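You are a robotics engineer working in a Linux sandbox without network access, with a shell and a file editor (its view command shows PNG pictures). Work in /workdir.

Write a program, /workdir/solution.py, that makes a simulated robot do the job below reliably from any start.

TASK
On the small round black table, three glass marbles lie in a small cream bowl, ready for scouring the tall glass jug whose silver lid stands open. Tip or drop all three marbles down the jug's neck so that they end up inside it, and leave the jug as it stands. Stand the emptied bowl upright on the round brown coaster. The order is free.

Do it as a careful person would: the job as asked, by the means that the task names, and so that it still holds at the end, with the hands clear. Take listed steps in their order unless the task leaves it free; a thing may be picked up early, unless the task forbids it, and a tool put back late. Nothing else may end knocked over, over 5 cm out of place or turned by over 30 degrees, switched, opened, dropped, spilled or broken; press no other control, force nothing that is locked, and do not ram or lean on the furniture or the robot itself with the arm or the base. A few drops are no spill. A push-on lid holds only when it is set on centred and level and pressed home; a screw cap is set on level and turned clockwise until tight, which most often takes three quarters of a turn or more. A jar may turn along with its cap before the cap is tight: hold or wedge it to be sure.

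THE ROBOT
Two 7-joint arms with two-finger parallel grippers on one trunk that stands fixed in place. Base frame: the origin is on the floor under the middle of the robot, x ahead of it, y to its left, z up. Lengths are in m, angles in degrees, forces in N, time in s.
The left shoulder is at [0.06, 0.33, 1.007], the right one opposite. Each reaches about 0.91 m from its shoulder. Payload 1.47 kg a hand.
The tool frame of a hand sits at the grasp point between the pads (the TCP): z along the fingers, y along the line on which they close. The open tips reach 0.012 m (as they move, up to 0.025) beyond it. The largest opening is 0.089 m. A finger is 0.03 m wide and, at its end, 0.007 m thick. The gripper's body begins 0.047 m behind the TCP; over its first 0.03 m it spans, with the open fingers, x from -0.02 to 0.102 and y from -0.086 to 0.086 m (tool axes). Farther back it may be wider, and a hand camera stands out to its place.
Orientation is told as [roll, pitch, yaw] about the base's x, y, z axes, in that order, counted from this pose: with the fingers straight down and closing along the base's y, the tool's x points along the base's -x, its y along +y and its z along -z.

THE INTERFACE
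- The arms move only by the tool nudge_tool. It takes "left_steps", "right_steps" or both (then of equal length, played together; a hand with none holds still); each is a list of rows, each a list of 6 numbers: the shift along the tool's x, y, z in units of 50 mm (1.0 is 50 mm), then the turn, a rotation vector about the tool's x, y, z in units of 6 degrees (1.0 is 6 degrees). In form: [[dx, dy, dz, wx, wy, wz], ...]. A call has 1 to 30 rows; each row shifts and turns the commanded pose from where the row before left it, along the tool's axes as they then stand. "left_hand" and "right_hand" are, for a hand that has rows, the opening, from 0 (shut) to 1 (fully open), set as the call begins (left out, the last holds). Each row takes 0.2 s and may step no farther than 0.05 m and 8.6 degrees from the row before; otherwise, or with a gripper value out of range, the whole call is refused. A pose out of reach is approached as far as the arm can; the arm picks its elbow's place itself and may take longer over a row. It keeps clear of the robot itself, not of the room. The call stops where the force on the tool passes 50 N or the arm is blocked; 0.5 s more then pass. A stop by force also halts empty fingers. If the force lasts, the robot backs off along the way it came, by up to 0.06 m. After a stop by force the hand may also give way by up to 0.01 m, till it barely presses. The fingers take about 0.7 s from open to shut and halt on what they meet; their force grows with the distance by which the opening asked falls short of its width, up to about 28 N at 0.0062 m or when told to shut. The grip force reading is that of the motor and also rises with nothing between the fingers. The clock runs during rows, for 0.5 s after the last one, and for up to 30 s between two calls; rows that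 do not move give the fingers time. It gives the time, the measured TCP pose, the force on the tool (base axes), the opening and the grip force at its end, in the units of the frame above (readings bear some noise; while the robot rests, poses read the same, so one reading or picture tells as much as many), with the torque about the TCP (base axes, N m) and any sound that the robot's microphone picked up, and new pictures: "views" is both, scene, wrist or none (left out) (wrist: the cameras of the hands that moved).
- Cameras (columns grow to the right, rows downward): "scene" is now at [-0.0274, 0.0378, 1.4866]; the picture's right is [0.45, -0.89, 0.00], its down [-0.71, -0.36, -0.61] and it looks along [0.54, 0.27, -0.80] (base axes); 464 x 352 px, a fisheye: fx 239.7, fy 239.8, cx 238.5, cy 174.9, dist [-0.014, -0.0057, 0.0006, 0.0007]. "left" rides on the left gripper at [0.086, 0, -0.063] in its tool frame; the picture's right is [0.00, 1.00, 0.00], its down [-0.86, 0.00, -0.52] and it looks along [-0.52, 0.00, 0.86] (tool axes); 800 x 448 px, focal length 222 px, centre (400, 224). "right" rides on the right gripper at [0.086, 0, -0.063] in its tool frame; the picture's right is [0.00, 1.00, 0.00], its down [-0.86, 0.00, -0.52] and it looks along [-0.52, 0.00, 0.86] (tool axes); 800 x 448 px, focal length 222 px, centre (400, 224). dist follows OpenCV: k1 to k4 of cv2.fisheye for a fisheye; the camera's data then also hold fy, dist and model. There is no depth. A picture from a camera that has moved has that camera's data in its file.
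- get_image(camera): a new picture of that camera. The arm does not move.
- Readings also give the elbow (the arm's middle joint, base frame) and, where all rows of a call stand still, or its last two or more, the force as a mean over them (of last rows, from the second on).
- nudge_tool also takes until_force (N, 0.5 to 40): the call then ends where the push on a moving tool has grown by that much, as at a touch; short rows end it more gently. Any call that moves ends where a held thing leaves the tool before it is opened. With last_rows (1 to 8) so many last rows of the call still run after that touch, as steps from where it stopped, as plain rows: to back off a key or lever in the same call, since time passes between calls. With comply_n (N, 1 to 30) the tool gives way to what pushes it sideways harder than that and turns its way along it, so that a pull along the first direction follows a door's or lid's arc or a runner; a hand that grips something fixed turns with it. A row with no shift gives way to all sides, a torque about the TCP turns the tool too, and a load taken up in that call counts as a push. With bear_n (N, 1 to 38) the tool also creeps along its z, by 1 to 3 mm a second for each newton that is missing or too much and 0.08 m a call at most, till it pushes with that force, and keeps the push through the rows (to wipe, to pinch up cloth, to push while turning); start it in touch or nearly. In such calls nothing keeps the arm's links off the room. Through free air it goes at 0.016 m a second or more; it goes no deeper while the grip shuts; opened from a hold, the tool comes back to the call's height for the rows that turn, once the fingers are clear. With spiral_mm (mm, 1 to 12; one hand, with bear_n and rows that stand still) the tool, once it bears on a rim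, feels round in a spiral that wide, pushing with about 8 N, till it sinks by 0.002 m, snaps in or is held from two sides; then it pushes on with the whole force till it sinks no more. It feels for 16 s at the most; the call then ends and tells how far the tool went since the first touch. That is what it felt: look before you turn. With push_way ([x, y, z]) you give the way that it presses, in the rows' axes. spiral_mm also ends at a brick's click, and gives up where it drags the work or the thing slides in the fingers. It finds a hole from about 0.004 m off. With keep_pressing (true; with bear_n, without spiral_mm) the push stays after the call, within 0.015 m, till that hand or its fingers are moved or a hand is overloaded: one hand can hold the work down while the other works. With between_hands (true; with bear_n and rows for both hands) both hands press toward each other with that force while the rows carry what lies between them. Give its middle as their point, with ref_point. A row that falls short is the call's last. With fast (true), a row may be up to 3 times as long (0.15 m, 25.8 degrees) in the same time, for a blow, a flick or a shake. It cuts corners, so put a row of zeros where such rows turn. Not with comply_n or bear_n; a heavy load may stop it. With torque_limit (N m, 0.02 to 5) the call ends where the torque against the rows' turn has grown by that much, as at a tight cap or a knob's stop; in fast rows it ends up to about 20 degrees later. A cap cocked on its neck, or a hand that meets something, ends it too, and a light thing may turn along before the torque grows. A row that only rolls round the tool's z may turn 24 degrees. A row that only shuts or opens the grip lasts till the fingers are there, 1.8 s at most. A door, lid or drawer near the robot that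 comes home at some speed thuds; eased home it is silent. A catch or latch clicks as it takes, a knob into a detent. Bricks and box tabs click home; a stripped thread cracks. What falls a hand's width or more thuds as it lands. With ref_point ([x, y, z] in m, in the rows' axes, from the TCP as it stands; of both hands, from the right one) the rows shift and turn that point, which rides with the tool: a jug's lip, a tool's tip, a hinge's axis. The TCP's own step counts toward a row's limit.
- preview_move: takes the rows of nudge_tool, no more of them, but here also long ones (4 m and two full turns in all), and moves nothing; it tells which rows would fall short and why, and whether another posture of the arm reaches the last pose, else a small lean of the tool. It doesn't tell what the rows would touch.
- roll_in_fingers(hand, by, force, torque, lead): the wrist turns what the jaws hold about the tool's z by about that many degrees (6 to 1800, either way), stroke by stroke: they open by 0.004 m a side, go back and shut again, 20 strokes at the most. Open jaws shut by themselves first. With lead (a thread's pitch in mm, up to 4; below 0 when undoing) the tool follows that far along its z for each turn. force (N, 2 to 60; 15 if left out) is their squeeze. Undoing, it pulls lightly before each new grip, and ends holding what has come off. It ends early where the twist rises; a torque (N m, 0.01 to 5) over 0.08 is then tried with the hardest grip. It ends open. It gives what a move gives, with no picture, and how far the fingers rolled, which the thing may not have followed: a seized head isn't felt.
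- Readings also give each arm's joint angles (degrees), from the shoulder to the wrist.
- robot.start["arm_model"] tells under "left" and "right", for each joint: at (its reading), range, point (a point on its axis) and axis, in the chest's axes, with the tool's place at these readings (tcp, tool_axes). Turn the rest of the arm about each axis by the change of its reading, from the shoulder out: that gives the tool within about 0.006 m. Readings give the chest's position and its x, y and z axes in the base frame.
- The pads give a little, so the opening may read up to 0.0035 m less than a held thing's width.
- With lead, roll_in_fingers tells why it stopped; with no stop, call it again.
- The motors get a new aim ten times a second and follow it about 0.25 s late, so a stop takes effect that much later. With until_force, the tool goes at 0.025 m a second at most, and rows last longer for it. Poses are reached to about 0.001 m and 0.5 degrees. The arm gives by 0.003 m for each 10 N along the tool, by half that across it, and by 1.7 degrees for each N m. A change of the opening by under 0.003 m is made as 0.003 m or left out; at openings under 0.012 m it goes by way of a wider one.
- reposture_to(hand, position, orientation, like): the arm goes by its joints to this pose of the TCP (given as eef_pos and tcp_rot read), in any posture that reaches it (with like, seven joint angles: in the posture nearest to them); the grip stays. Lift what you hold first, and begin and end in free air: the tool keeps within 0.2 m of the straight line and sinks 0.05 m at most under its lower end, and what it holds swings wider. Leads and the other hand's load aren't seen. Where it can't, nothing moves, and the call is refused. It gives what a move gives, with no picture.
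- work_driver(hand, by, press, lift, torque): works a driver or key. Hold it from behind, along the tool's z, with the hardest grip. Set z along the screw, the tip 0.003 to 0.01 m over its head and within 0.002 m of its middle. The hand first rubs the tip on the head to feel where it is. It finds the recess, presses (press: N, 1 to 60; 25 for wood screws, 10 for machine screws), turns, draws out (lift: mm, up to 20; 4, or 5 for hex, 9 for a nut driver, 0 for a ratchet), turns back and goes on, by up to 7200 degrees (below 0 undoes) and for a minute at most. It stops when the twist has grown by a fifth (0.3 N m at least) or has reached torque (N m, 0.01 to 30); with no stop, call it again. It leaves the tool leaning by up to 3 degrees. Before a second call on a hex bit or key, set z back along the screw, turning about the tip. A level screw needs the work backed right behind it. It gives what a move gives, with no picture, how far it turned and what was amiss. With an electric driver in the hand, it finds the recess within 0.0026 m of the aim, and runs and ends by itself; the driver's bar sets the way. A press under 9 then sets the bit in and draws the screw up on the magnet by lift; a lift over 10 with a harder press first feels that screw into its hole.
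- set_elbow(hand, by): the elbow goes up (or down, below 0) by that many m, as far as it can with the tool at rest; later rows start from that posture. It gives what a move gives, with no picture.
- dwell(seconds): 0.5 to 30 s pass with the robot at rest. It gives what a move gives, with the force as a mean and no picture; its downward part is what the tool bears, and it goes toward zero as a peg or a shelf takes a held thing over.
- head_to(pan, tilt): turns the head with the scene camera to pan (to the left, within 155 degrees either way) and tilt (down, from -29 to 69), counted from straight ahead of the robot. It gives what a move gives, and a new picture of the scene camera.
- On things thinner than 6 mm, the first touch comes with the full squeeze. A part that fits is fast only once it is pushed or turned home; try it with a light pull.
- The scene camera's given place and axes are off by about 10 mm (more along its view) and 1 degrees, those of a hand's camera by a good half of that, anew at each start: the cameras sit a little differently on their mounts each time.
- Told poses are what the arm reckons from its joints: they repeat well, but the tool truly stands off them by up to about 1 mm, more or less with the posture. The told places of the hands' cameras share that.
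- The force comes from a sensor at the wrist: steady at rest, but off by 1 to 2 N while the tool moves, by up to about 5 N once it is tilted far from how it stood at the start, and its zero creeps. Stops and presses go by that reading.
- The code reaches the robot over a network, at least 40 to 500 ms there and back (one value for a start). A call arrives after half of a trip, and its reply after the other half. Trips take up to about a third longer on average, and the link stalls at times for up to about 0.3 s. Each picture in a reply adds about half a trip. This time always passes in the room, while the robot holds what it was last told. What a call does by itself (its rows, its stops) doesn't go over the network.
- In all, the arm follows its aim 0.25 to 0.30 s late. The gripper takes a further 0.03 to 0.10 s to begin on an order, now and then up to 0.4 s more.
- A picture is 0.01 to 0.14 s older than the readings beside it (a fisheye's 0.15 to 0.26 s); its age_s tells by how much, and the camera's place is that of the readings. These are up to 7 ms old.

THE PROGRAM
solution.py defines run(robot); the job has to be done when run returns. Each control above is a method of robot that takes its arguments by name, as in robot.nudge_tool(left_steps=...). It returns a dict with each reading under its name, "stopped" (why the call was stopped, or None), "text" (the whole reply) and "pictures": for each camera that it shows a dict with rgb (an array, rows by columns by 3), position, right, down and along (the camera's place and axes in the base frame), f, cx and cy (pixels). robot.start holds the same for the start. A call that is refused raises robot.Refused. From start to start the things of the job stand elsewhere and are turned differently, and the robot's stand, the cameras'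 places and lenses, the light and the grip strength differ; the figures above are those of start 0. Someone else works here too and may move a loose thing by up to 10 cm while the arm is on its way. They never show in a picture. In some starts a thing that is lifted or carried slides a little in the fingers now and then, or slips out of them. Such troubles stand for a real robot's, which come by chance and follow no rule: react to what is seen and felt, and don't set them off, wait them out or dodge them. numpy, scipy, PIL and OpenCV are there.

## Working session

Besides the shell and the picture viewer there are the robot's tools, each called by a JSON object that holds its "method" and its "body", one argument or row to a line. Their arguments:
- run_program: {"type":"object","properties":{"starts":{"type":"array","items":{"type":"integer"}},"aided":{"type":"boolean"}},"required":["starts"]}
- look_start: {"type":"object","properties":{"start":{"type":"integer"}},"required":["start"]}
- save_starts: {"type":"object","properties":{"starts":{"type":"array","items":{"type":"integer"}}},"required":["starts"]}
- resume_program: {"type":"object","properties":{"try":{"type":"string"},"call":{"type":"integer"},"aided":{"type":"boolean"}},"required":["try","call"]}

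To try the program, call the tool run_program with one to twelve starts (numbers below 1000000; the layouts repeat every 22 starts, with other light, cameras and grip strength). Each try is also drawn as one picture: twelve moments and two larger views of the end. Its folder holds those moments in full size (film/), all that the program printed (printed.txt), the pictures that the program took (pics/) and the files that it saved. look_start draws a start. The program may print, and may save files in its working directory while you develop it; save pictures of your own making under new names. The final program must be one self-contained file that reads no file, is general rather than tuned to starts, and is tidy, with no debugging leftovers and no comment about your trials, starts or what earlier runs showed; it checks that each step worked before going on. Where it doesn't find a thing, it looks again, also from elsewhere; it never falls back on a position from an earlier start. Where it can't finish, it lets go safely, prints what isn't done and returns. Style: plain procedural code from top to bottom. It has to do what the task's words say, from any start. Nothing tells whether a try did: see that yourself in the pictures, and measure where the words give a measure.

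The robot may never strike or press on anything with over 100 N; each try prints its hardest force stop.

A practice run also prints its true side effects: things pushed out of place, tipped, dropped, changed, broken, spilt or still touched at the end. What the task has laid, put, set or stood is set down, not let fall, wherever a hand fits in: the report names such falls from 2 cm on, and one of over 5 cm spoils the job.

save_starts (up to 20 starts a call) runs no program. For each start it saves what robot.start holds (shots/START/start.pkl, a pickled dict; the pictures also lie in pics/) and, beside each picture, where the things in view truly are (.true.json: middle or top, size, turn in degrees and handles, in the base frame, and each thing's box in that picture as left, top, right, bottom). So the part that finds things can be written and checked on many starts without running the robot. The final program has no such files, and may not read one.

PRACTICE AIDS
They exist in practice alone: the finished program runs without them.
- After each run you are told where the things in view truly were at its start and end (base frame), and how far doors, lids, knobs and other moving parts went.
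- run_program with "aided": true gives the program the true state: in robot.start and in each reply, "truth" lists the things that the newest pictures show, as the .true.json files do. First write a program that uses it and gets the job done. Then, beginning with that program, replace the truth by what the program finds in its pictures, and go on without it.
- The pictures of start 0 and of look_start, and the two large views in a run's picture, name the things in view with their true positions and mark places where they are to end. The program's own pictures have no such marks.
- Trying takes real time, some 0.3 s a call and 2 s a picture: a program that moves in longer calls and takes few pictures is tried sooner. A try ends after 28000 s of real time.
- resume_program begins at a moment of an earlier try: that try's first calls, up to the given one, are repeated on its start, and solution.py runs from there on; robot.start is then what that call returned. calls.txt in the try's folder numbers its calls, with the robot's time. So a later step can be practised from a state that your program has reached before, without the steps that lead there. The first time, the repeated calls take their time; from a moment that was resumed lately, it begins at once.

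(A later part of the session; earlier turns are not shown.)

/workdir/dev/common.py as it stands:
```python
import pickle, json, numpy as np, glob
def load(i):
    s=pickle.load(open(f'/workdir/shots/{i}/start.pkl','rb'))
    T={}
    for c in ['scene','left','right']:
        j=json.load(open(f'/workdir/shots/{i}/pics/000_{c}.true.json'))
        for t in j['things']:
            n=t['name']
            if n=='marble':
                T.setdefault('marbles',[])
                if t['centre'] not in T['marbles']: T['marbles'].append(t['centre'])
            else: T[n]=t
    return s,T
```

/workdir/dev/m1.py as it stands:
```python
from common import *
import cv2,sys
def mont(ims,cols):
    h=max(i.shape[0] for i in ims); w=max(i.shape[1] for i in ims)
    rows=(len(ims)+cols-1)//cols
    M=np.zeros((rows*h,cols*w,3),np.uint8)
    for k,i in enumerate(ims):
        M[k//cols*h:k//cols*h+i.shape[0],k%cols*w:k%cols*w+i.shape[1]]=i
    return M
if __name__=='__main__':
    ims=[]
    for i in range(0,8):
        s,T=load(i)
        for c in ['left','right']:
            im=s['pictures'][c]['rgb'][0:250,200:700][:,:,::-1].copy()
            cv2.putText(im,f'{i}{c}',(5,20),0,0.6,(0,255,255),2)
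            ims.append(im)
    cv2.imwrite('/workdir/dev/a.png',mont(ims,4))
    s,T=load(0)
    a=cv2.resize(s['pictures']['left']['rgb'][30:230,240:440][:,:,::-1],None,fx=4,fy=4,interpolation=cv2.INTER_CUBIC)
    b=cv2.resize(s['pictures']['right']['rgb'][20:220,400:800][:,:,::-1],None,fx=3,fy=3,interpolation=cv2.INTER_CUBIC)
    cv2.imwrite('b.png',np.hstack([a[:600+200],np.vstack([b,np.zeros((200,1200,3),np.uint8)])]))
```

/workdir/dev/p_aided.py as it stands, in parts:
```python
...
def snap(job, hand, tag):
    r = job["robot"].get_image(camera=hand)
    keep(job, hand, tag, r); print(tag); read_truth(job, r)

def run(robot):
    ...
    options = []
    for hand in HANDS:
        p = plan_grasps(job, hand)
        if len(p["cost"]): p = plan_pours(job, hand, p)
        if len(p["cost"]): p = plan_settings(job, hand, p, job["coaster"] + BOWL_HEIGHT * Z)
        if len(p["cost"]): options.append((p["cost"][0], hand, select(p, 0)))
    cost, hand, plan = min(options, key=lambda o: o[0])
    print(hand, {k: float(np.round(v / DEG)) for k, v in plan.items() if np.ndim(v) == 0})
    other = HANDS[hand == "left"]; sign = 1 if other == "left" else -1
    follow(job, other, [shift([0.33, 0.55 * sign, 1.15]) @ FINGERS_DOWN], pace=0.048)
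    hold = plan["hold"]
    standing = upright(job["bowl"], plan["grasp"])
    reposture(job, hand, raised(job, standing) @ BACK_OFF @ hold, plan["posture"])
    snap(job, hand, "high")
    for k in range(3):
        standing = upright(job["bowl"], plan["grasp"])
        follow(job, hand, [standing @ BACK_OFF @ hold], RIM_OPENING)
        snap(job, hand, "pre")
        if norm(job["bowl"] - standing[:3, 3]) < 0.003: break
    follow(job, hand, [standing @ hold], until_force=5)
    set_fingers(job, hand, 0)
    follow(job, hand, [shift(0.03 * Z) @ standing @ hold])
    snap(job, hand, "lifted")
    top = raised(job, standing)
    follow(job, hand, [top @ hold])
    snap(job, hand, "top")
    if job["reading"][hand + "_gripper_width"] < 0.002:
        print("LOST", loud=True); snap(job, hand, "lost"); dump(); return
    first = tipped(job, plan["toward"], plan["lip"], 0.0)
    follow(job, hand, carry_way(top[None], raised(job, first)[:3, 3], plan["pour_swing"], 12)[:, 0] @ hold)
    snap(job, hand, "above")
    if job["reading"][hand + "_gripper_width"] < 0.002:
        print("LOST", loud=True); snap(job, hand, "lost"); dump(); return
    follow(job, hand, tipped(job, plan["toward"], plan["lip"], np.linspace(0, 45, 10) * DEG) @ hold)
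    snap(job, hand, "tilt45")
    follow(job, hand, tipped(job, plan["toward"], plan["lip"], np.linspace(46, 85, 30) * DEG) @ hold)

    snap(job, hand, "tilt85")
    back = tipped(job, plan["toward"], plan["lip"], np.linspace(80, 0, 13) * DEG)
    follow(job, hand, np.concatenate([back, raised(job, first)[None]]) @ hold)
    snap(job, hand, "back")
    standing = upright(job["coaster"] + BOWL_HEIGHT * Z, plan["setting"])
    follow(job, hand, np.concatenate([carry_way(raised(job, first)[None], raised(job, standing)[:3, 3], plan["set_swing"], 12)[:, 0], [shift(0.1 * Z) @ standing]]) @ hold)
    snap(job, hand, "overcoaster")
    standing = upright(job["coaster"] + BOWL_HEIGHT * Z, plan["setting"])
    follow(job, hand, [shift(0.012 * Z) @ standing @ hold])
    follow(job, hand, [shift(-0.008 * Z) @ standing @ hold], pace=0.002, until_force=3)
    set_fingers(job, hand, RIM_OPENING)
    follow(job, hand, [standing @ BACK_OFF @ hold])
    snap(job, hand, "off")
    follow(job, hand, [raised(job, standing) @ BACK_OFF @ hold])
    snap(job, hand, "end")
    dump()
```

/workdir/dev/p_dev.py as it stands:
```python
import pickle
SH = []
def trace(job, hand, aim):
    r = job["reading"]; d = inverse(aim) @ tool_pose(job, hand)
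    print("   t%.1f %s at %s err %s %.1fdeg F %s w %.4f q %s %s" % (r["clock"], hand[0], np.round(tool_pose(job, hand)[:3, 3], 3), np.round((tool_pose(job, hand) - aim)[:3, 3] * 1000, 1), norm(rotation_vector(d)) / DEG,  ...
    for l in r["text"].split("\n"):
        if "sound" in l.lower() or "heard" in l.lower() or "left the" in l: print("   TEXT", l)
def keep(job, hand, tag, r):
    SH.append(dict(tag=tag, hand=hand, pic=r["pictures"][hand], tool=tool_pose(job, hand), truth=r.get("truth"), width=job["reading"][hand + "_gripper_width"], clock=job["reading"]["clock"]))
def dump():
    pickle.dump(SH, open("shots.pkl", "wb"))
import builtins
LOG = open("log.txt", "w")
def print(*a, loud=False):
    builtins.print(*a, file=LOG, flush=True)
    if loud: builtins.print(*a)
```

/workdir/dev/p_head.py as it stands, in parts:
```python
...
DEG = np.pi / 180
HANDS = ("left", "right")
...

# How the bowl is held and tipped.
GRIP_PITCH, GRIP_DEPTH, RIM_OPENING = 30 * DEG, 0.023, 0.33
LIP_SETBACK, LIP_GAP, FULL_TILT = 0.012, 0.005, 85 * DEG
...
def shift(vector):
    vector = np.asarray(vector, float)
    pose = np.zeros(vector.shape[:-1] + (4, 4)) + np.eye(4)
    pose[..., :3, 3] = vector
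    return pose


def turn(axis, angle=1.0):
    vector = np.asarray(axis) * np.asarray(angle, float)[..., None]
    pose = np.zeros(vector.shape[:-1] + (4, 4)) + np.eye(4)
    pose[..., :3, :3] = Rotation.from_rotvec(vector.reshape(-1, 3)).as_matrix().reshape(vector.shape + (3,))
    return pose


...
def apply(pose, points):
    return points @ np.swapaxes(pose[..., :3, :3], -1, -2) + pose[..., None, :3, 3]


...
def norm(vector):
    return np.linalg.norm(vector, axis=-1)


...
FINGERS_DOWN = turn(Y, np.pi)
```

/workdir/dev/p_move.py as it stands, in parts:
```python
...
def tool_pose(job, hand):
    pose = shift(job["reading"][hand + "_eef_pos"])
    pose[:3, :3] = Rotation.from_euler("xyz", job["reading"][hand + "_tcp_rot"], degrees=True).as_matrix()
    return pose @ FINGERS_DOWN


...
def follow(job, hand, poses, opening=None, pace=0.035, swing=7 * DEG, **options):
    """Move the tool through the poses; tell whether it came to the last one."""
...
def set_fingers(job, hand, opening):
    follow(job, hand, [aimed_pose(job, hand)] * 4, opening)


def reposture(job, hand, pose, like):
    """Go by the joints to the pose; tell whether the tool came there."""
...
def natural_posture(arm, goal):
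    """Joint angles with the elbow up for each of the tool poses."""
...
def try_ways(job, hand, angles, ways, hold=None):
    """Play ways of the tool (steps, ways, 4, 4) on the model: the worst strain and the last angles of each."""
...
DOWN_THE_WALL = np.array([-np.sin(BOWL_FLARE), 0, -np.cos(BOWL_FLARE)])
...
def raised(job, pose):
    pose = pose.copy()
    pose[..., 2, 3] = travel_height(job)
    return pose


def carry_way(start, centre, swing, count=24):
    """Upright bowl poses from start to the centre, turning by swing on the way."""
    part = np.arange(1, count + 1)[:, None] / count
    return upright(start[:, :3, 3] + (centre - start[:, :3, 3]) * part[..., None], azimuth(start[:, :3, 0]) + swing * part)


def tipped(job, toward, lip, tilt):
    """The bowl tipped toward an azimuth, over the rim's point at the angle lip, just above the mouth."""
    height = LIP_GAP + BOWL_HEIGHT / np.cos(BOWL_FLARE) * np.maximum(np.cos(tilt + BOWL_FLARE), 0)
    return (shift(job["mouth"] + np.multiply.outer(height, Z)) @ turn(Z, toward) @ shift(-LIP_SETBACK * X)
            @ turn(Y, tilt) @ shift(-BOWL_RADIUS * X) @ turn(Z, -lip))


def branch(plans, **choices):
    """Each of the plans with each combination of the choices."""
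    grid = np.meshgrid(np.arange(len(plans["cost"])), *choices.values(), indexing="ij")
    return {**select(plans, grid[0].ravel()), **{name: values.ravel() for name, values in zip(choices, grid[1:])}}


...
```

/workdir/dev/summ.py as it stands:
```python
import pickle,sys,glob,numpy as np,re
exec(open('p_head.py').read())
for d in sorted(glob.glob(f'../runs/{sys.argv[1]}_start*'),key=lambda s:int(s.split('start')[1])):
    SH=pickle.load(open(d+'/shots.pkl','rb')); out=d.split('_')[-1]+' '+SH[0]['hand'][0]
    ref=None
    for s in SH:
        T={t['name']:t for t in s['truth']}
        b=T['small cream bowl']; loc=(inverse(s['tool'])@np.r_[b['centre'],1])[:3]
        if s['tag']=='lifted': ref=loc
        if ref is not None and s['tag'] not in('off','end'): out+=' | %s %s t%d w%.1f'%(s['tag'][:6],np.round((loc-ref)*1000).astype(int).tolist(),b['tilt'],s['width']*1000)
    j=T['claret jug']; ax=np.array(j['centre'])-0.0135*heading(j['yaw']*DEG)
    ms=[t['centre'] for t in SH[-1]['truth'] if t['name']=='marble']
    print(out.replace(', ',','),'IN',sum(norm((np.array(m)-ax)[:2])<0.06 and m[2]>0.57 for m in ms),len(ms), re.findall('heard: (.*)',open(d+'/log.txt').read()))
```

```bash
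cd /workdir/dev; grep "^   t" ../runs/005_start3/log.txt | cut -c1-100 | sed -n 5,14p; python3 - <<'E'
import pickle,numpy as np,cv2
from m1 import mont
ims=[]
for d,tags in [(3,['lifted','tilt45','overcoaster']),(1,['lifted','tilt45','overcoaster']),(7,['pre','above','tilt45']),(2,['pre','above','tilt85'])]:
    SH=pickle.load(open(f'../runs/005_start{d}/shots.pkl','rb'))
    for s in SH:
        if s['tag'] in tags:
            im=s['pic']['rgb'][30:400,170:630,::-1].copy(); cv2.putText(im,f"{d} {s['tag']}",(5,20),0,0.6,(0,255,255),2); ims.append(im)
cv2.imwrite('a.png',mont(ims,4))
E
```

```text
   t16.0 r at [ 0.482 -0.073  0.602] err [-0.3 -0.8 -0.9] 0.4deg F [-0.1, 0.1, 0.1] w 0.0075 q [18, 
   t17.0 r at [ 0.482 -0.073  0.632] err [-0.  -0.9 -0.7] 0.5deg F [-0.5, -0.2, -1.5] w 0.0075 q [17
   t20.1 r at [ 0.482 -0.074  0.996] err [-0.4 -1.2 -1.9] 0.3deg F [-0.3, 0.0, -2.4] w 0.0075 q [14,
   t25.8 r at [0.385 0.055 0.996] err [-1.1 -1.5 -1.8] 0.3deg F [0.5, -0.2, -1.7] w 0.0075 q [-9, -2
   t29.1 r at [0.408 0.057 0.926] err [-1.1 -0.6 -0.7] 0.4deg F [-0.3, -0.1, -1.2] w 0.0071 q [-19, 
   t36.2 r at [0.45  0.06  0.924] err [-1.7 -0.2 -2.1] 0.4deg F [-1.0, -0.1, -1.7] w 0.0071 q [2, 59
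   t40.3 r at [0.385 0.056 0.996] err [-1.1 -0.9 -1.9] 0.6deg F [0.3, -0.2, -1.3] w 0.0071 q [-9, -2
   t45.4 r at [ 0.539 -0.078  0.707] err [-0.1  0.2 -2. ] 0.6deg F [0.7, -0.6, -1.2] w 0.0051 q [18,
   t46.9 r at [ 0.539 -0.079  0.62 ] err [-0.5  0.  -0.3] 0.6deg F [0.2, -1.8, 3.7] w 0.0051 q [22, 
   t48.0 r at [ 0.539 -0.078  0.62 ] err [-0.4  0.1 19.7] 0.6deg F [0.6, -1.3, 1.4] w 0.0051 q [22, 
```

View /workdir/dev/a.png

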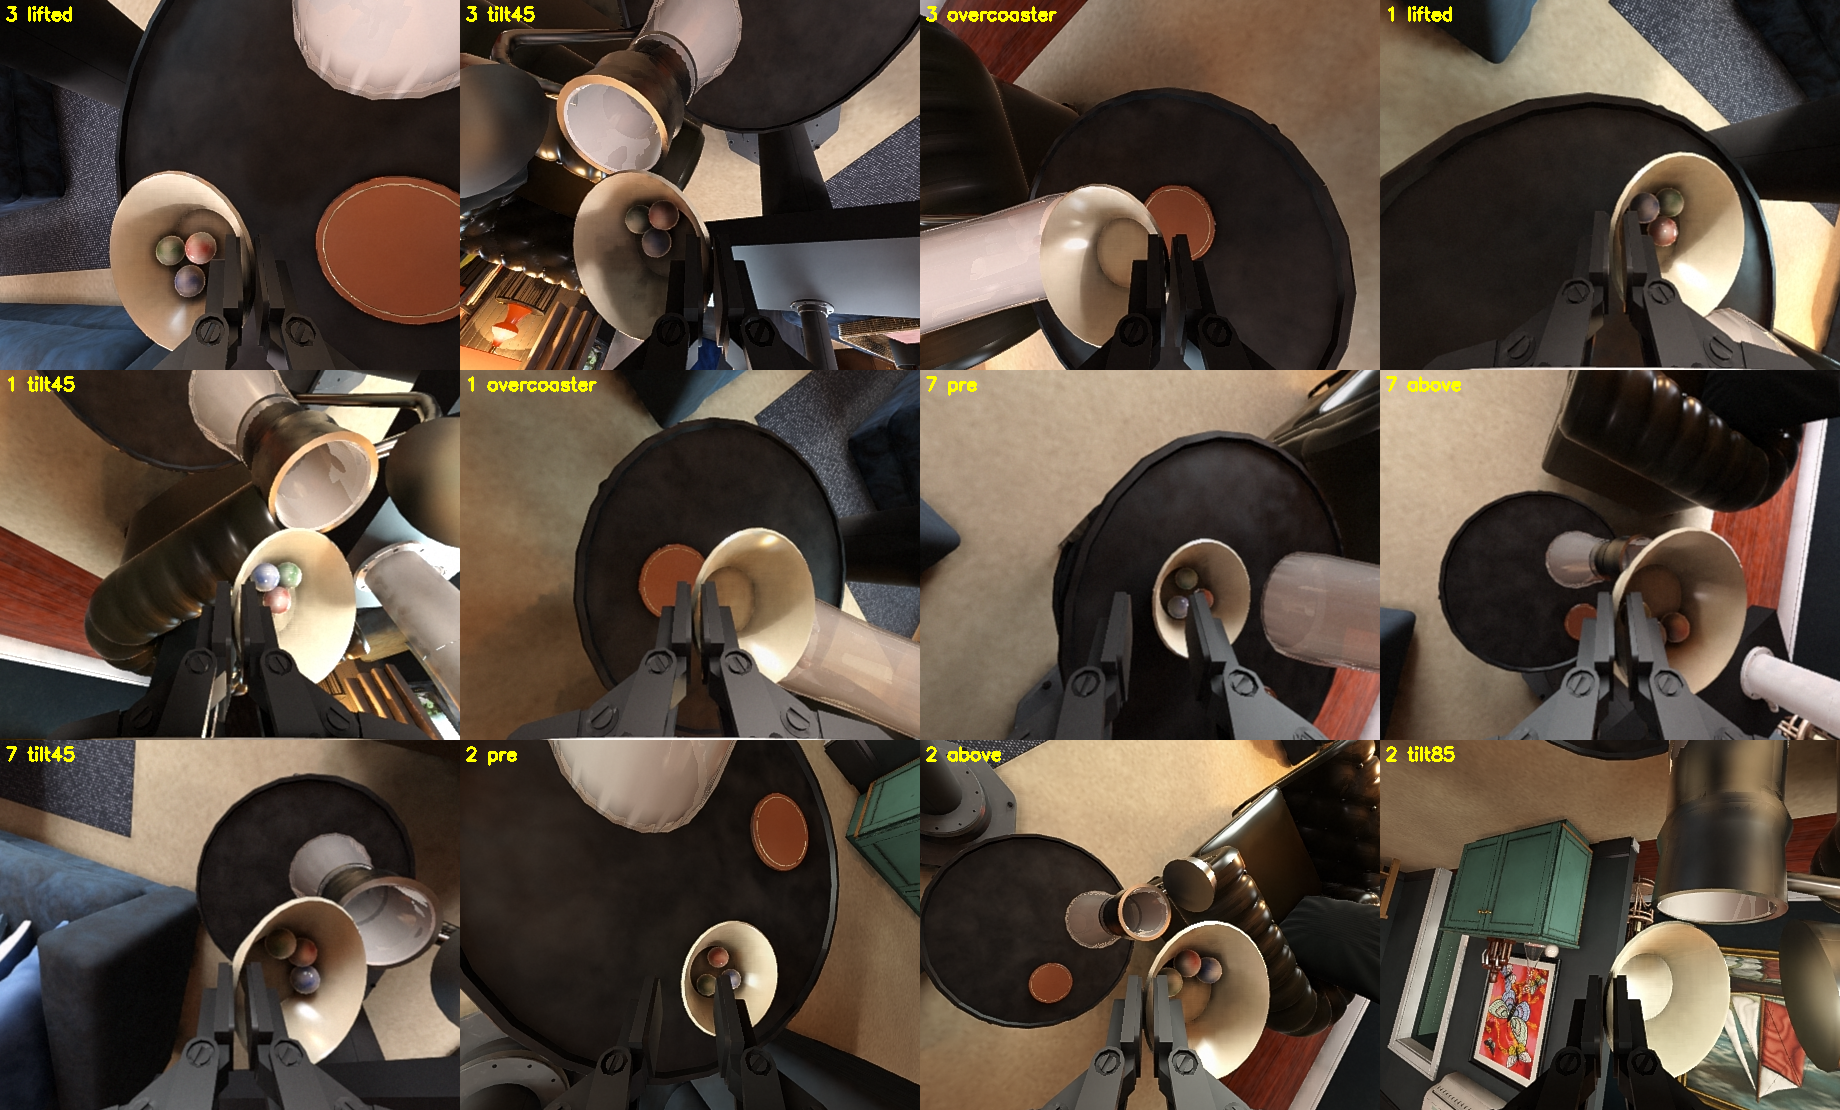

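{"method": "run_program", "body": {
  "starts": [13,14,15,16,17,18,19,20,21,22,23,24],
  "aided": true
}}

```text
start 13: the program ran to its end; ended at 56 s after 28 calls; force stops 0; side effects: none; picture: runs/006_start13/film.png
truly, at the start (base frame, m): marble middle [0.473, -0.057, 0.57], turned -49.0 degrees; claret jug middle [0.518, 0.144, 0.705], turned -1.0 degrees; marble middle [0.468, -0.031, 0.57], turned -49.0 degrees; marble middle [0.447, -0.049, 0.57], turned -49.0 degrees; small cream bowl middle [0.463, -0.046, 0.576], turned -49.0 degrees; leather coaster middle [0.638, 0.007, 0.558], turned -144.0 degrees; claret jug lid middle [0.555, 0.143, 0.891], turned to 100.0 degrees (shut 0.0, open 100.0)
truly, at the end (base frame, m): marble middle [0.547, 0.124, 0.573], turned 0.0 degrees; claret jug middle [0.518, 0.144, 0.705], turned -1.0 degrees; marble middle [0.457, 0.159, 0.573], turned 4.0 degrees; marble middle [0.529, 0.134, 0.573], turned 16.0 degrees; small cream bowl middle [0.638, 0.01, 0.582], turned -114.0 degrees; leather coaster middle [0.638, 0.007, 0.558], turned -144.0 degrees; claret jug lid middle [0.555, 0.143, 0.891], turned to 100.0 degrees (shut 0.0, open 100.0)
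truly, parts that move: claret jug lid turns from 0 (shut) to 100 (open) degrees: 100 at the start, 100 to 100 on the way, 100 at the end

start 14: the program ran to its end; ended at 50 s after 28 calls; force stops 0; side effects: none; picture: runs/006_start14/film.png
truly, at the start (base frame, m): marble middle [0.504, 0.066, 0.57], turned 132.0 degrees; claret jug middle [0.463, -0.129, 0.705], turned -141.0 degrees; marble middle [0.509, 0.04, 0.57], turned 132.0 degrees; marble middle [0.53, 0.058, 0.57], turned 132.0 degrees; small cream bowl middle [0.514, 0.055, 0.576], turned 132.0 degrees; leather coaster middle [0.388, 0.025, 0.558], turned 118.0 degrees; claret jug lid middle [0.434, -0.152, 0.891], turned to 100.0 degrees (shut 0.0, open 100.0)
truly, at the end (base frame, m): marble middle [0.456, -0.165, 0.573], turned -98.0 degrees; claret jug middle [0.463, -0.129, 0.705], turned -141.0 degrees; marble middle [0.499, -0.081, 0.573], turned -142.0 degrees; marble middle [0.497, -0.153, 0.573], turned -84.0 degrees; small cream bowl middle [0.392, 0.02, 0.582], turned 147.0 degrees; leather coaster middle [0.388, 0.024, 0.558], turned 118.0 degrees; claret jug lid middle [0.434, -0.152, 0.891], turned to 100.0 degrees (shut 0.0, open 100.0)
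truly, parts that move: claret jug lid turns from 0 (shut) to 100 (open) degrees: 100 at the start, 100 to 100 on the way, 100 at the end

start 15: the program ran to its end; ended at 66 s after 29 calls; force stops 0; side effects: none; picture: runs/006_start15/film.png
truly, at the start (base frame, m): marble middle [0.49, -0.221, 0.57], turned -48.0 degrees; claret jug middle [0.467, -0.009, 0.705], turned -55.0 degrees; marble middle [0.485, -0.194, 0.57], turned -48.0 degrees; marble middle [0.464, -0.213, 0.57], turned -48.0 degrees; small cream bowl middle [0.48, -0.21, 0.576], turned -48.0 degrees; leather coaster middle [0.619, -0.105, 0.558], turned 160.0 degrees; claret jug lid middle [0.488, -0.04, 0.891], turned to 100.0 degrees (shut 0.0, open 100.0)
truly, at the end (base frame, m): marble middle [0.442, -0.015, 0.573], turned -163.0 degrees; claret jug middle [0.467, -0.009, 0.705], turned -55.0 degrees; marble middle [0.457, 0.017, 0.573], turned -141.0 degrees; marble middle [0.479, -0.01, 0.573], turned -41.0 degrees; small cream bowl middle [0.621, -0.105, 0.582], turned -37.0 degrees; leather coaster middle [0.619, -0.105, 0.558], turned 160.0 degrees; claret jug lid middle [0.488, -0.04, 0.891], turned to 100.0 degrees (shut 0.0, open 100.0)
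truly, parts that move: claret jug lid turns from 0 (shut) to 100 (open) degrees: 100 at the start, 100 to 100 on the way, 100 at the end

start 16: the program ran to its end; ended at 65 s after 28 calls; force stops 0; side effects: none; picture: runs/006_start16/film.png
truly, at the start (base frame, m): marble middle [0.403, -0.07, 0.57], turned -45.0 degrees; claret jug middle [0.385, 0.134, 0.705], turned 134.0 degrees; marble middle [0.397, -0.044, 0.57], turned -45.0 degrees; marble middle [0.377, -0.063, 0.57], turned -45.0 degrees; small cream bowl middle [0.393, -0.059, 0.576], turned -45.0 degrees; leather coaster middle [0.544, -0.034, 0.558], turned 59.0 degrees; claret jug lid middle [0.359, 0.161, 0.891], turned to 100.0 degrees (shut 0.0, open 100.0)
truly, at the end (base frame, m): claret jug middle [0.385, 0.134, 0.705], turned 134.0 degrees; small cream bowl middle [0.544, -0.036, 0.582], turned -65.0 degrees; leather coaster middle [0.544, -0.034, 0.558], turned 59.0 degrees; claret jug lid middle [0.359, 0.161, 0.891], turned to 100.0 degrees (shut 0.0, open 100.0)
truly, parts that move: claret jug lid turns from 0 (shut) to 100 (open) degrees: 100 at the start, 100 to 100 on the way, 100 at the end

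start 17: the program ran to its end; ended at 61 s after 29 calls; force stops 0; side effects: none; picture: runs/006_start17/film.png
truly, at the start (base frame, m): marble middle [0.465, -0.165, 0.57], turned -45.0 degrees; claret jug middle [0.494, 0.038, 0.705], turned -21.0 degrees; marble middle [0.459, -0.138, 0.57], turned -45.0 degrees; marble middle [0.439, -0.158, 0.57], turned -45.0 degrees; small cream bowl middle [0.455, -0.154, 0.576], turned -45.0 degrees; leather coaster middle [0.623, -0.075, 0.558], turned 40.0 degrees; claret jug lid middle [0.529, 0.025, 0.891], turned to 100.0 degrees (shut 0.0, open 100.0)
truly, at the end (base frame, m): marble middle [0.435, 0.06, 0.573], turned -112.0 degrees; claret jug middle [0.494, 0.038, 0.705], turned -21.0 degrees; marble middle [0.501, 0.083, 0.573], turned 137.0 degrees; marble middle [0.449, 0.039, 0.573], turned -20.0 degrees; small cream bowl middle [0.625, -0.072, 0.582], turned -50.0 degrees; leather coaster middle [0.623, -0.075, 0.558], turned 40.0 degrees; claret jug lid middle [0.529, 0.025, 0.891], turned to 100.0 degrees (shut 0.0, open 100.0)
truly, parts that move: claret jug lid turns from 0 (shut) to 100 (open) degrees: 100 at the start, 100 to 100 on the way, 100 at the end

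start 18: the program ran to its end; ended at 61 s after 29 calls; force stops 0; side effects: none; picture: runs/006_start18/film.png
truly, at the start (base frame, m): marble middle [0.4, -0.037, 0.57], turned -43.0 degrees; claret jug middle [0.441, 0.18, 0.705], turned -38.0 degrees; marble middle [0.393, -0.012, 0.57], turned -43.0 degrees; marble middle [0.374, -0.032, 0.57], turned -43.0 degrees; small cream bowl middle [0.389, -0.027, 0.576], turned -43.0 degrees; leather coaster middle [0.552, 0.066, 0.558], turned -37.0 degrees; claret jug lid middle [0.47, 0.157, 0.891], turned to 100.0 degrees (shut 0.0, open 100.0)
truly, at the end (base frame, m): marble middle [0.478, 0.179, 0.573], turned 107.0 degrees; claret jug middle [0.441, 0.18, 0.705], turned -38.0 degrees; marble middle [0.425, 0.235, 0.573], turned 24.0 degrees; marble middle [0.398, 0.208, 0.573], turned 72.0 degrees; small cream bowl middle [0.552, 0.07, 0.582], turned 167.0 degrees; leather coaster middle [0.552, 0.066, 0.558], turned -37.0 degrees; claret jug lid middle [0.47, 0.157, 0.891], turned to 100.0 degrees (shut 0.0, open 100.0)
truly, parts that move: claret jug lid turns from 0 (shut) to 100 (open) degrees: 100 at the start, 100 to 100 on the way, 100 at the end

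start 19: the program ran to its end; ended at 58 s after 28 calls; force stops 0; side effects: none; picture: runs/006_start19/film.png
truly, at the start (base frame, m): marble middle [0.457, -0.048, 0.57], turned -48.0 degrees; claret jug middle [0.421, 0.159, 0.705], turned 17.0 degrees; marble middle [0.452, -0.021, 0.57], turned -48.0 degrees; marble middle [0.432, -0.04, 0.57], turned -48.0 degrees; small cream bowl middle [0.447, -0.037, 0.576], turned -48.0 degrees; leather coaster middle [0.565, 0.0, 0.558], turned 52.0 degrees; claret jug lid middle [0.457, 0.17, 0.891], turned to 100.0 degrees (shut 0.0, open 100.0)
truly, at the end (base frame, m): marble middle [0.426, 0.11, 0.573], turned 108.0 degrees; claret jug middle [0.421, 0.159, 0.705], turned 17.0 degrees; marble middle [0.371, 0.126, 0.573], turned -97.0 degrees; marble middle [0.369, 0.157, 0.573], turned -136.0 degrees; small cream bowl middle [0.571, -0.002, 0.582], turned -131.0 degrees; leather coaster middle [0.565, 0.0, 0.558], turned 52.0 degrees; claret jug lid middle [0.457, 0.17, 0.891], turned to 100.0 degrees (shut 0.0, open 100.0)
truly, parts that move: claret jug lid turns from 0 (shut) to 100 (open) degrees: 100 at the start, 100 to 100 on the way, 100 at the end

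start 20: the program ran to its end; ended at 55 s after 28 calls; force stops 0; side effects: none; picture: runs/006_start20/film.png
truly, at the start (base frame, m): marble middle [0.462, -0.021, 0.57], turned -51.0 degrees; claret jug middle [0.41, 0.189, 0.705], turned 36.0 degrees; marble middle [0.459, 0.006, 0.57], turned -51.0 degrees; marble middle [0.437, -0.012, 0.57], turned -51.0 degrees; small cream bowl middle [0.453, -0.009, 0.576], turned -51.0 degrees; leather coaster middle [0.59, 0.132, 0.558], turned -65.0 degrees; claret jug lid middle [0.44, 0.211, 0.891], turned to 100.0 degrees (shut 0.0, open 100.0)
truly, at the end (base frame, m): marble middle [0.407, 0.161, 0.573], turned 16.0 degrees; claret jug middle [0.41, 0.189, 0.705], turned 36.0 degrees; marble middle [0.394, 0.193, 0.573], turned 179.0 degrees; small cream bowl middle [0.589, 0.132, 0.582], turned -35.0 degrees; leather coaster middle [0.59, 0.132, 0.558], turned -65.0 degrees; claret jug lid middle [0.44, 0.211, 0.891], turned to 100.0 degrees (shut 0.0, open 100.0)
truly, parts that move: claret jug lid turns from 0 (shut) to 100 (open) degrees: 100 at the start, 100 to 100 on the way, 100 at the end

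start 21: the program ran to its end; ended at 54 s after 28 calls; force stops 0; side effects: none; picture: runs/006_start21/film.png
truly, at the start (base frame, m): marble middle [0.482, -0.065, 0.57], turned -85.0 degrees; claret jug middle [0.626, 0.102, 0.705], turned 5.0 degrees; marble middle [0.494, -0.041, 0.57], turned -85.0 degrees; marble middle [0.466, -0.043, 0.57], turned -85.0 degrees; small cream bowl middle [0.481, -0.05, 0.576], turned -85.0 degrees; leather coaster middle [0.631, -0.052, 0.558], turned 67.0 degrees; claret jug lid middle [0.663, 0.105, 0.891], turned to 100.0 degrees (shut 0.0, open 100.0)
truly, at the end (base frame, m): marble middle [0.653, 0.082, 0.573], turned -34.0 degrees; claret jug middle [0.626, 0.102, 0.705], turned 5.0 degrees; marble middle [0.628, 0.131, 0.573], turned -39.0 degrees; marble middle [0.607, 0.077, 0.573], turned -176.0 degrees; small cream bowl middle [0.631, -0.052, 0.582], turned -110.0 degrees; leather coaster middle [0.631, -0.052, 0.558], turned 67.0 degrees; claret jug lid middle [0.663, 0.105, 0.891], turned to 100.0 degrees (shut 0.0, open 100.0)
truly, parts that move: claret jug lid turns from 0 (shut) to 100 (open) degrees: 100 at the start, 100 to 100 on the way, 100 at the end

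start 22: the program ran to its end; ended at 59 s after 28 calls; force stops 0; side effects: none; picture: runs/006_start22/film.png
truly, at the start (base frame, m): marble middle [0.438, -0.032, 0.57], turned -43.0 degrees; claret jug middle [0.386, 0.177, 0.705], turned 135.0 degrees; marble middle [0.431, -0.006, 0.57], turned -43.0 degrees; marble middle [0.412, -0.026, 0.57], turned -43.0 degrees; small cream bowl middle [0.427, -0.021, 0.576], turned -43.0 degrees; leather coaster middle [0.578, 0.071, 0.558], turned 52.0 degrees; claret jug lid middle [0.36, 0.203, 0.891], turned to 100.0 degrees (shut 0.0, open 100.0)
truly, at the end (base frame, m): claret jug middle [0.386, 0.177, 0.705], turned 135.0 degrees; small cream bowl middle [0.579, 0.069, 0.582], turned -58.0 degrees; leather coaster middle [0.578, 0.071, 0.558], turned 52.0 degrees; claret jug lid middle [0.36, 0.203, 0.891], turned to 100.0 degrees (shut 0.0, open 100.0)
truly, parts that move: claret jug lid turns from 0 (shut) to 100 (open) degrees: 100 at the start, 100 to 100 on the way, 100 at the end

start 23: the program ran to its end; ended at 57 s after 28 calls; force stops 0; side effects: none; picture: runs/006_start23/film.png
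truly, at the start (base frame, m): marble middle [0.398, -0.054, 0.57], turned -48.0 degrees; claret jug middle [0.338, 0.135, 0.705], turned -147.0 degrees; marble middle [0.393, -0.028, 0.57], turned -48.0 degrees; marble middle [0.372, -0.046, 0.57], turned -48.0 degrees; small cream bowl middle [0.388, -0.043, 0.576], turned -48.0 degrees; leather coaster middle [0.525, 0.054, 0.558], turned -45.0 degrees; claret jug lid middle [0.307, 0.114, 0.891], turned to 100.0 degrees (shut 0.0, open 100.0)
truly, at the end (base frame, m): claret jug middle [0.338, 0.135, 0.705], turned -147.0 degrees; marble middle [0.302, 0.16, 0.573], turned -83.0 degrees; small cream bowl middle [0.525, 0.054, 0.582], turned -28.0 degrees; leather coaster middle [0.525, 0.054, 0.558], turned -45.0 degrees; claret jug lid middle [0.307, 0.114, 0.891], turned to 100.0 degrees (shut 0.0, open 100.0)
truly, parts that move: claret jug lid turns from 0 (shut) to 100 (open) degrees: 100 at the start, 100 to 100 on the way, 100 at the end

start 24: the program ran to its end; ended at 55 s after 28 calls; force stops 0; side effects: none; picture: runs/006_start24/film.png
truly, at the start (base frame, m): marble middle [0.48, -0.085, 0.57], turned -85.0 degrees; claret jug middle [0.608, 0.103, 0.705], turned 91.0 degrees; marble middle [0.492, -0.061, 0.57], turned -85.0 degrees; marble middle [0.464, -0.063, 0.57], turned -85.0 degrees; small cream bowl middle [0.479, -0.07, 0.576], turned -85.0 degrees; leather coaster middle [0.66, -0.072, 0.558], turned -118.0 degrees; claret jug lid middle [0.607, 0.14, 0.891], turned to 100.0 degrees (shut 0.0, open 100.0)
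truly, at the end (base frame, m): marble middle [0.609, 0.043, 0.573], turned 154.0 degrees; claret jug middle [0.608, 0.103, 0.705], turned 91.0 degrees; marble middle [0.632, 0.069, 0.573], turned -50.0 degrees; marble middle [0.607, 0.127, 0.573], turned 161.0 degrees; small cream bowl middle [0.66, -0.073, 0.582], turned -41.0 degrees; leather coaster middle [0.66, -0.072, 0.558], turned -118.0 degrees; claret jug lid middle [0.607, 0.14, 0.891], turned to 100.0 degrees (shut 0.0, open 100.0)
truly, parts that move: claret jug lid turns from 0 (shut) to 100 (open) degrees: 100 at the start, 100 to 100 on the way, 100 at the end
```

```bash
cd /workdir/dev; python3 summ.py 006 | sed 's/lifted \[0,0,0\]//; s/thud/T/g' | cut -c1-250
```

```text
start13 r |  t1 w7.9 | top [-1,0,0] t1 w7.9 | above [0,-1,0] t1 w7.9 | tilt45 [0,0,0] t46 w7.9 | tilt85 [0,0,0] t86 w7.9 | back [0,0,0] t1 w7.9 | overco [0,1,0] t1 w7.9 IN 3 3 ['T, T, T, T']
start14 r |  t2 w8.1 | top [1,0,1] t2 w7.3 | above [2,0,4] t6 w6.8 | tilt45 [4,1,4] t41 w6.5 | tilt85 [3,2,4] t80 w6.5 | back [-2,2,8] t6 w4.7 | overco [-2,2,9] t6 w4.7 IN 3 3 ['T, T, T, T']
start15 r |  t1 w7.7 | top [-1,0,1] t1 w7.7 | above [0,-1,1] t1 w7.7 | tilt45 [0,0,1] t44 w7.7 | tilt85 [-1,0,1] t84 w7.7 | back [0,0,1] t1 w7.7 | overco [-2,0,1] t1 w7.7 IN 3 3 ['T, T, T, T']
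start16 l |  t0 w7.5 | top [0,-1,0] t0 w7.5 | above [0,-1,0] t1 w7.5 | tilt45 [0,-1,0] t45 w7.5 | tilt85 [0,0,0] t85 w7.5 | back [0,0,-1] t0 w7.5 | overco [0,-1,0] t1 w7.5 IN 3 3 ['T, T, T, T']
start17 r |  t1 w7.2 | top [1,0,1] t1 w7.2 | above [1,1,0] t1 w7.2 | tilt45 [2,-1,1] t45 w7.2 | tilt85 [1,2,1] t86 w7.2 | back [1,0,0] t1 w7.2 | overco [0,0,5] t2 w6.8 IN 3 3 ['T, T, T, T']
start18 r |  t1 w7.4 | top [-1,2,0] t1 w7.4 | above [-1,2,-1] t1 w7.4 | tilt45 [-2,2,-1] t46 w7.4 | tilt85 [-1,1,0] t86 w7.4 | back [-1,1,-1] t1 w7.4 | overco [-1,1,0] t1 w7.4 IN 3 3 ['T, T, T, T']
start19 r |  t4 w6.9 | top [-1,0,0] t4 w6.9 | above [-1,-1,-1] t4 w6.9 | tilt45 [0,0,0] t41 w6.9 | tilt85 [0,0,0] t82 w6.9 | back [1,-1,2] t6 w6.9 | overco [0,1,6] t7 w5.6 IN 3 3 ['T, T, T, T']
start20 l |  t1 w7.6 | top [0,0,0] t1 w7.6 | above [0,1,0] t1 w7.6 | tilt45 [0,0,1] t44 w7.6 | tilt85 [0,0,0] t84 w7.6 | back [0,0,-1] t1 w7.6 | overco [-1,1,0] t1 w7.6 IN 3 3 ['T, T, T, T']
start21 r |  t0 w7.5 | top [0,0,0] t0 w7.5 | above [-1,1,-1] t0 w7.5 | tilt45 [0,2,0] t45 w7.5 | tilt85 [-1,2,1] t85 w7.5 | back [-1,1,-1] t0 w7.5 | overco [-2,1,0] t1 w7.5 IN 3 3 ['T, T, T, T']
start22 l |  t1 w7.2 | top [-1,0,-1] t1 w7.2 | above [0,0,0] t1 w7.2 | tilt45 [-1,1,-1] t46 w7.2 | tilt85 [-1,1,0] t86 w7.2 | back [-1,0,-1] t1 w7.2 | overco [0,0,0] t0 w7.2 IN 3 3 ['T, T, T, T']
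start23 l |  t1 w7.6 | top [-1,0,1] t1 w7.6 | above [-1,0,0] t1 w7.6 | tilt45 [-1,0,0] t46 w7.6 | tilt85 [0,0,0] t86 w7.6 | back [-1,1,0] t1 w7.6 | overco [0,1,1] t1 w7.6 IN 3 3 ['T, T, T, T']
start24 r |  t0 w7.5 | top [0,-1,1] t0 w7.5 | above [0,0,1] t0 w7.5 | tilt45 [0,1,0] t45 w7.5 | tilt85 [-1,0,0] t85 w7.5 | back [0,0,0] t0 w7.5 | overco [-1,0,1] t0 w7.5 IN 3 3 ['T, T, T, T']
```

```bash
cd /workdir/dev; cat > p_see.py <<'E'
# ---------------------------------------------------------------- seeing

def make_view(picture, hand, tool):
    told = shift(picture["position"])
    told[:3, :3] = np.column_stack([picture["right"], picture["down"], picture["along"]])
    image = cv2.GaussianBlur(picture["rgb"].astype(np.float32), (0, 0), 0.7)
    return {"hand": hand, "tool": tool, "told": told, "focal": picture["f"], "image": image,
            "centre": np.array([picture["cx"], picture["cy"]]) - 0.5}


def take_view(job, hand, tag=""):
    reply = job["robot"].get_image(camera=hand)
    keep(job, hand, tag, reply) #DEV
    return make_view(reply["pictures"][hand], hand, tool_pose(job, hand))


def camera_pose(job, view):
    """The told pose of the camera, corrected by what is known of how it sits on its mount."""
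    mount = job["mounts"][view["hand"]]
    return view["told"] @ shift(mount[:3]) @ turn(mount[3:])


def project(job, view, points):
    camera = camera_pose(job, view)
    local = (points - camera[:3, 3]) @ camera[:3, :3]
    return local[..., :2] / np.maximum(local[..., 2:], 1e-3) * view["focal"] + view["centre"]


def sample(view, pixels):
    """Colours at the pixels; not a number outside the picture."""
    flat = np.clip(pixels, -10, 10000).astype(np.float32).reshape(-1, 2)
    grid = np.resize(flat, (len(flat) // 1000 + 1, 1000, 2))
    colours = cv2.remap(view["image"], grid, None, cv2.INTER_LINEAR, borderValue=(np.nan,) * 3)
    return colours.reshape(-1, 3)[:len(flat)].reshape(pixels.shape[:-1] + (3,))


E
cat > p_survey.py <<'E'
def viewpoints(job, hand, target, count):
    """Reachable, widely different poses from which the hand's camera sees the target from above."""
    plans = branch({"cost": np.zeros(1)}, yaw=np.arange(18) * 20 * DEG, pitch=np.array([0, 20, 40]) * DEG,
                   roll=np.array([-28, 0, 28]) * DEG)
    poses = turn(Z, plans["yaw"]) @ turn(X, plans["roll"]) @ turn(Y, plans["pitch"]) @ FINGERS_DOWN
    sight = poses[:, :3, :3] @ CAMERA_SIGHT
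    poses[:, :3, 3] = target + 0.25 * sight / sight[:, 2:] - poses[:, :3, :3] @ CAMERA_PLACE
    poses[:, 2, 3] = job["table"] + SAFE_HEIGHT
    postures = natural_posture(job["arms"][hand], poses)
    strain = try_ways(job, hand, postures, poses[None])[0]
    usable = np.flatnonzero(strain <= min(max(0.5, np.sort(strain)[12]), 99))
    chosen = [np.argmin(strain)]
    while len(chosen) < min(count, len(usable)):
        apart = poses[usable, None, :3] - poses[chosen, :3]
        chosen.append(usable[np.argmax(np.min(norm(apart[..., 0]) + 3 * norm(apart[..., 2]), 1))])
    return sorted(zip(poses[chosen], postures[chosen]), key=lambda choice: choice[1][6])


def park(job, hand):
    """Put the hand out of the way, high at its own side."""
    shoulder = job["arms"][hand]["points"][0]
    pose = shift(shoulder + [0.27, 0.22 * np.sign(shoulder[1]), 0.14]) @ FINGERS_DOWN
    return reposture(job, hand, pose, natural_posture(job["arms"][hand], pose[None])[0])


E
python3 - <<'E'
s=open('p_head.py').read()
s=s.replace('''# How the bowl is held''','''# The hand camera in the tool frame, and the height over the table at which a hand clears the jug.
CAMERA_PLACE, CAMERA_SIGHT = np.array([0.086, 0, -0.063]), np.array([-0.52, 0, 0.86])
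SAFE_HEIGHT = 0.49

# How the bowl is held''').replace("GRIP_PITCH, GRIP_DEPTH, RIM_OPENING = 30 * DEG, 0.023, 0.33","GRIP_PITCH, GRIP_DEPTH, RIM_OPENING, SLIDE_OPENING = 30 * DEG, 0.030, 0.33, 0.16")
open('p_head.py','w').write(s)
s=open('p_aided.py').read()
a=s.index('    other = HANDS'); b=s.index('    hold = plan')
s=s[:a]+'''    park(job, HANDS[hand == "left"])
    for pose, like in viewpoints(job, hand, (job["bowl"] + job["mouth"] + job["coaster"]) / 3, 5):
        if reposture(job, hand, pose, like): snap(job, hand, "survey")
'''+s[b:]
s=s.replace('''    follow(job, hand, [standing @ hold], until_force=5)
''','''    follow(job, hand, [standing @ shift(-0.010 * DOWN_THE_WALL) @ hold], until_force=5)
    set_fingers(job, hand, SLIDE_OPENING)
    follow(job, hand, [standing @ hold], pace=0.002, until_force=3)
    print("depth short by %.1f" % (norm((tool_pose(job, hand) - standing @ hold)[:3, 3]) * 1000), job["reading"][hand + "_contact_force"], loud=True)
    snap(job, hand, "at")
''')
s=s.replace('''    first = tipped(job, plan["toward"], plan["lip"], 0.0)
    follow(job, hand, carry_way(top[None], raised(job, first)[:3, 3], plan["pour_swing"], 12)[:, 0] @ hold)
''','''    first = tipped(job, plan["toward"], plan["lip"], 0.0)
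    over = raised(job, shift(job["mouth"] - apply(first @ hold, CAMERA_PLACE[None])[0]) @ first)
    follow(job, hand, carry_way(top[None], over[:3, 3], plan["pour_swing"], 12)[:, 0] @ hold)
    snap(job, hand, "overjug")
    follow(job, hand, [raised(job, first) @ hold])
''').replace('''    snap(job, hand, "top")
''','').replace('''    snap(job, hand, "above")
''','').replace('''    snap(job, hand, "back")
''','').replace('''[shift(0.1 * Z) @ standing]]) @ hold)
''','''[shift(0.25 * Z) @ standing]]) @ hold)
    snap(job, hand, "highcoaster")
    follow(job, hand, [shift(0.07 * Z) @ standing @ hold])
''').replace('shift(0.012 * Z) @ standing','shift(0.025 * Z) @ standing')
open('p_aided.py','w').write(s)
E
cat p_head.py p_dev.py p_move.py p_see.py p_survey.py p_aided.py > ../solution.py
python3 - <<'E'
import pickle,numpy as np,cv2
from m1 import mont
exec(open('p_head.py').read()+open('p_see.py').read())
ims=[]
for d in [13,14,15,17,18,19,21,24]:
    SH=pickle.load(open(f'../runs/006_start{d}/shots.pkl','rb'))
    s=SH[-1]; v=make_view(s['pic'],'left',s['tool']); job={'mounts':{'left':np.zeros(6)}}
    j=[t for t in s['truth'] if t['name']=='claret jug'][0]
    u=project(job,v,np.array(j['centre'])-0.11*Z); k=4
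    ims.append(cv2.warpAffine(s['pic']['rgb'][:,:,::-1],np.array([[k,0,200-k*u[0]],[0,k,200-k*u[1]]]),(400,400),flags=cv2.INTER_CUBIC))
cv2.imwrite('a.png',mont(ims,4))
E
```

```text
(no output)
```

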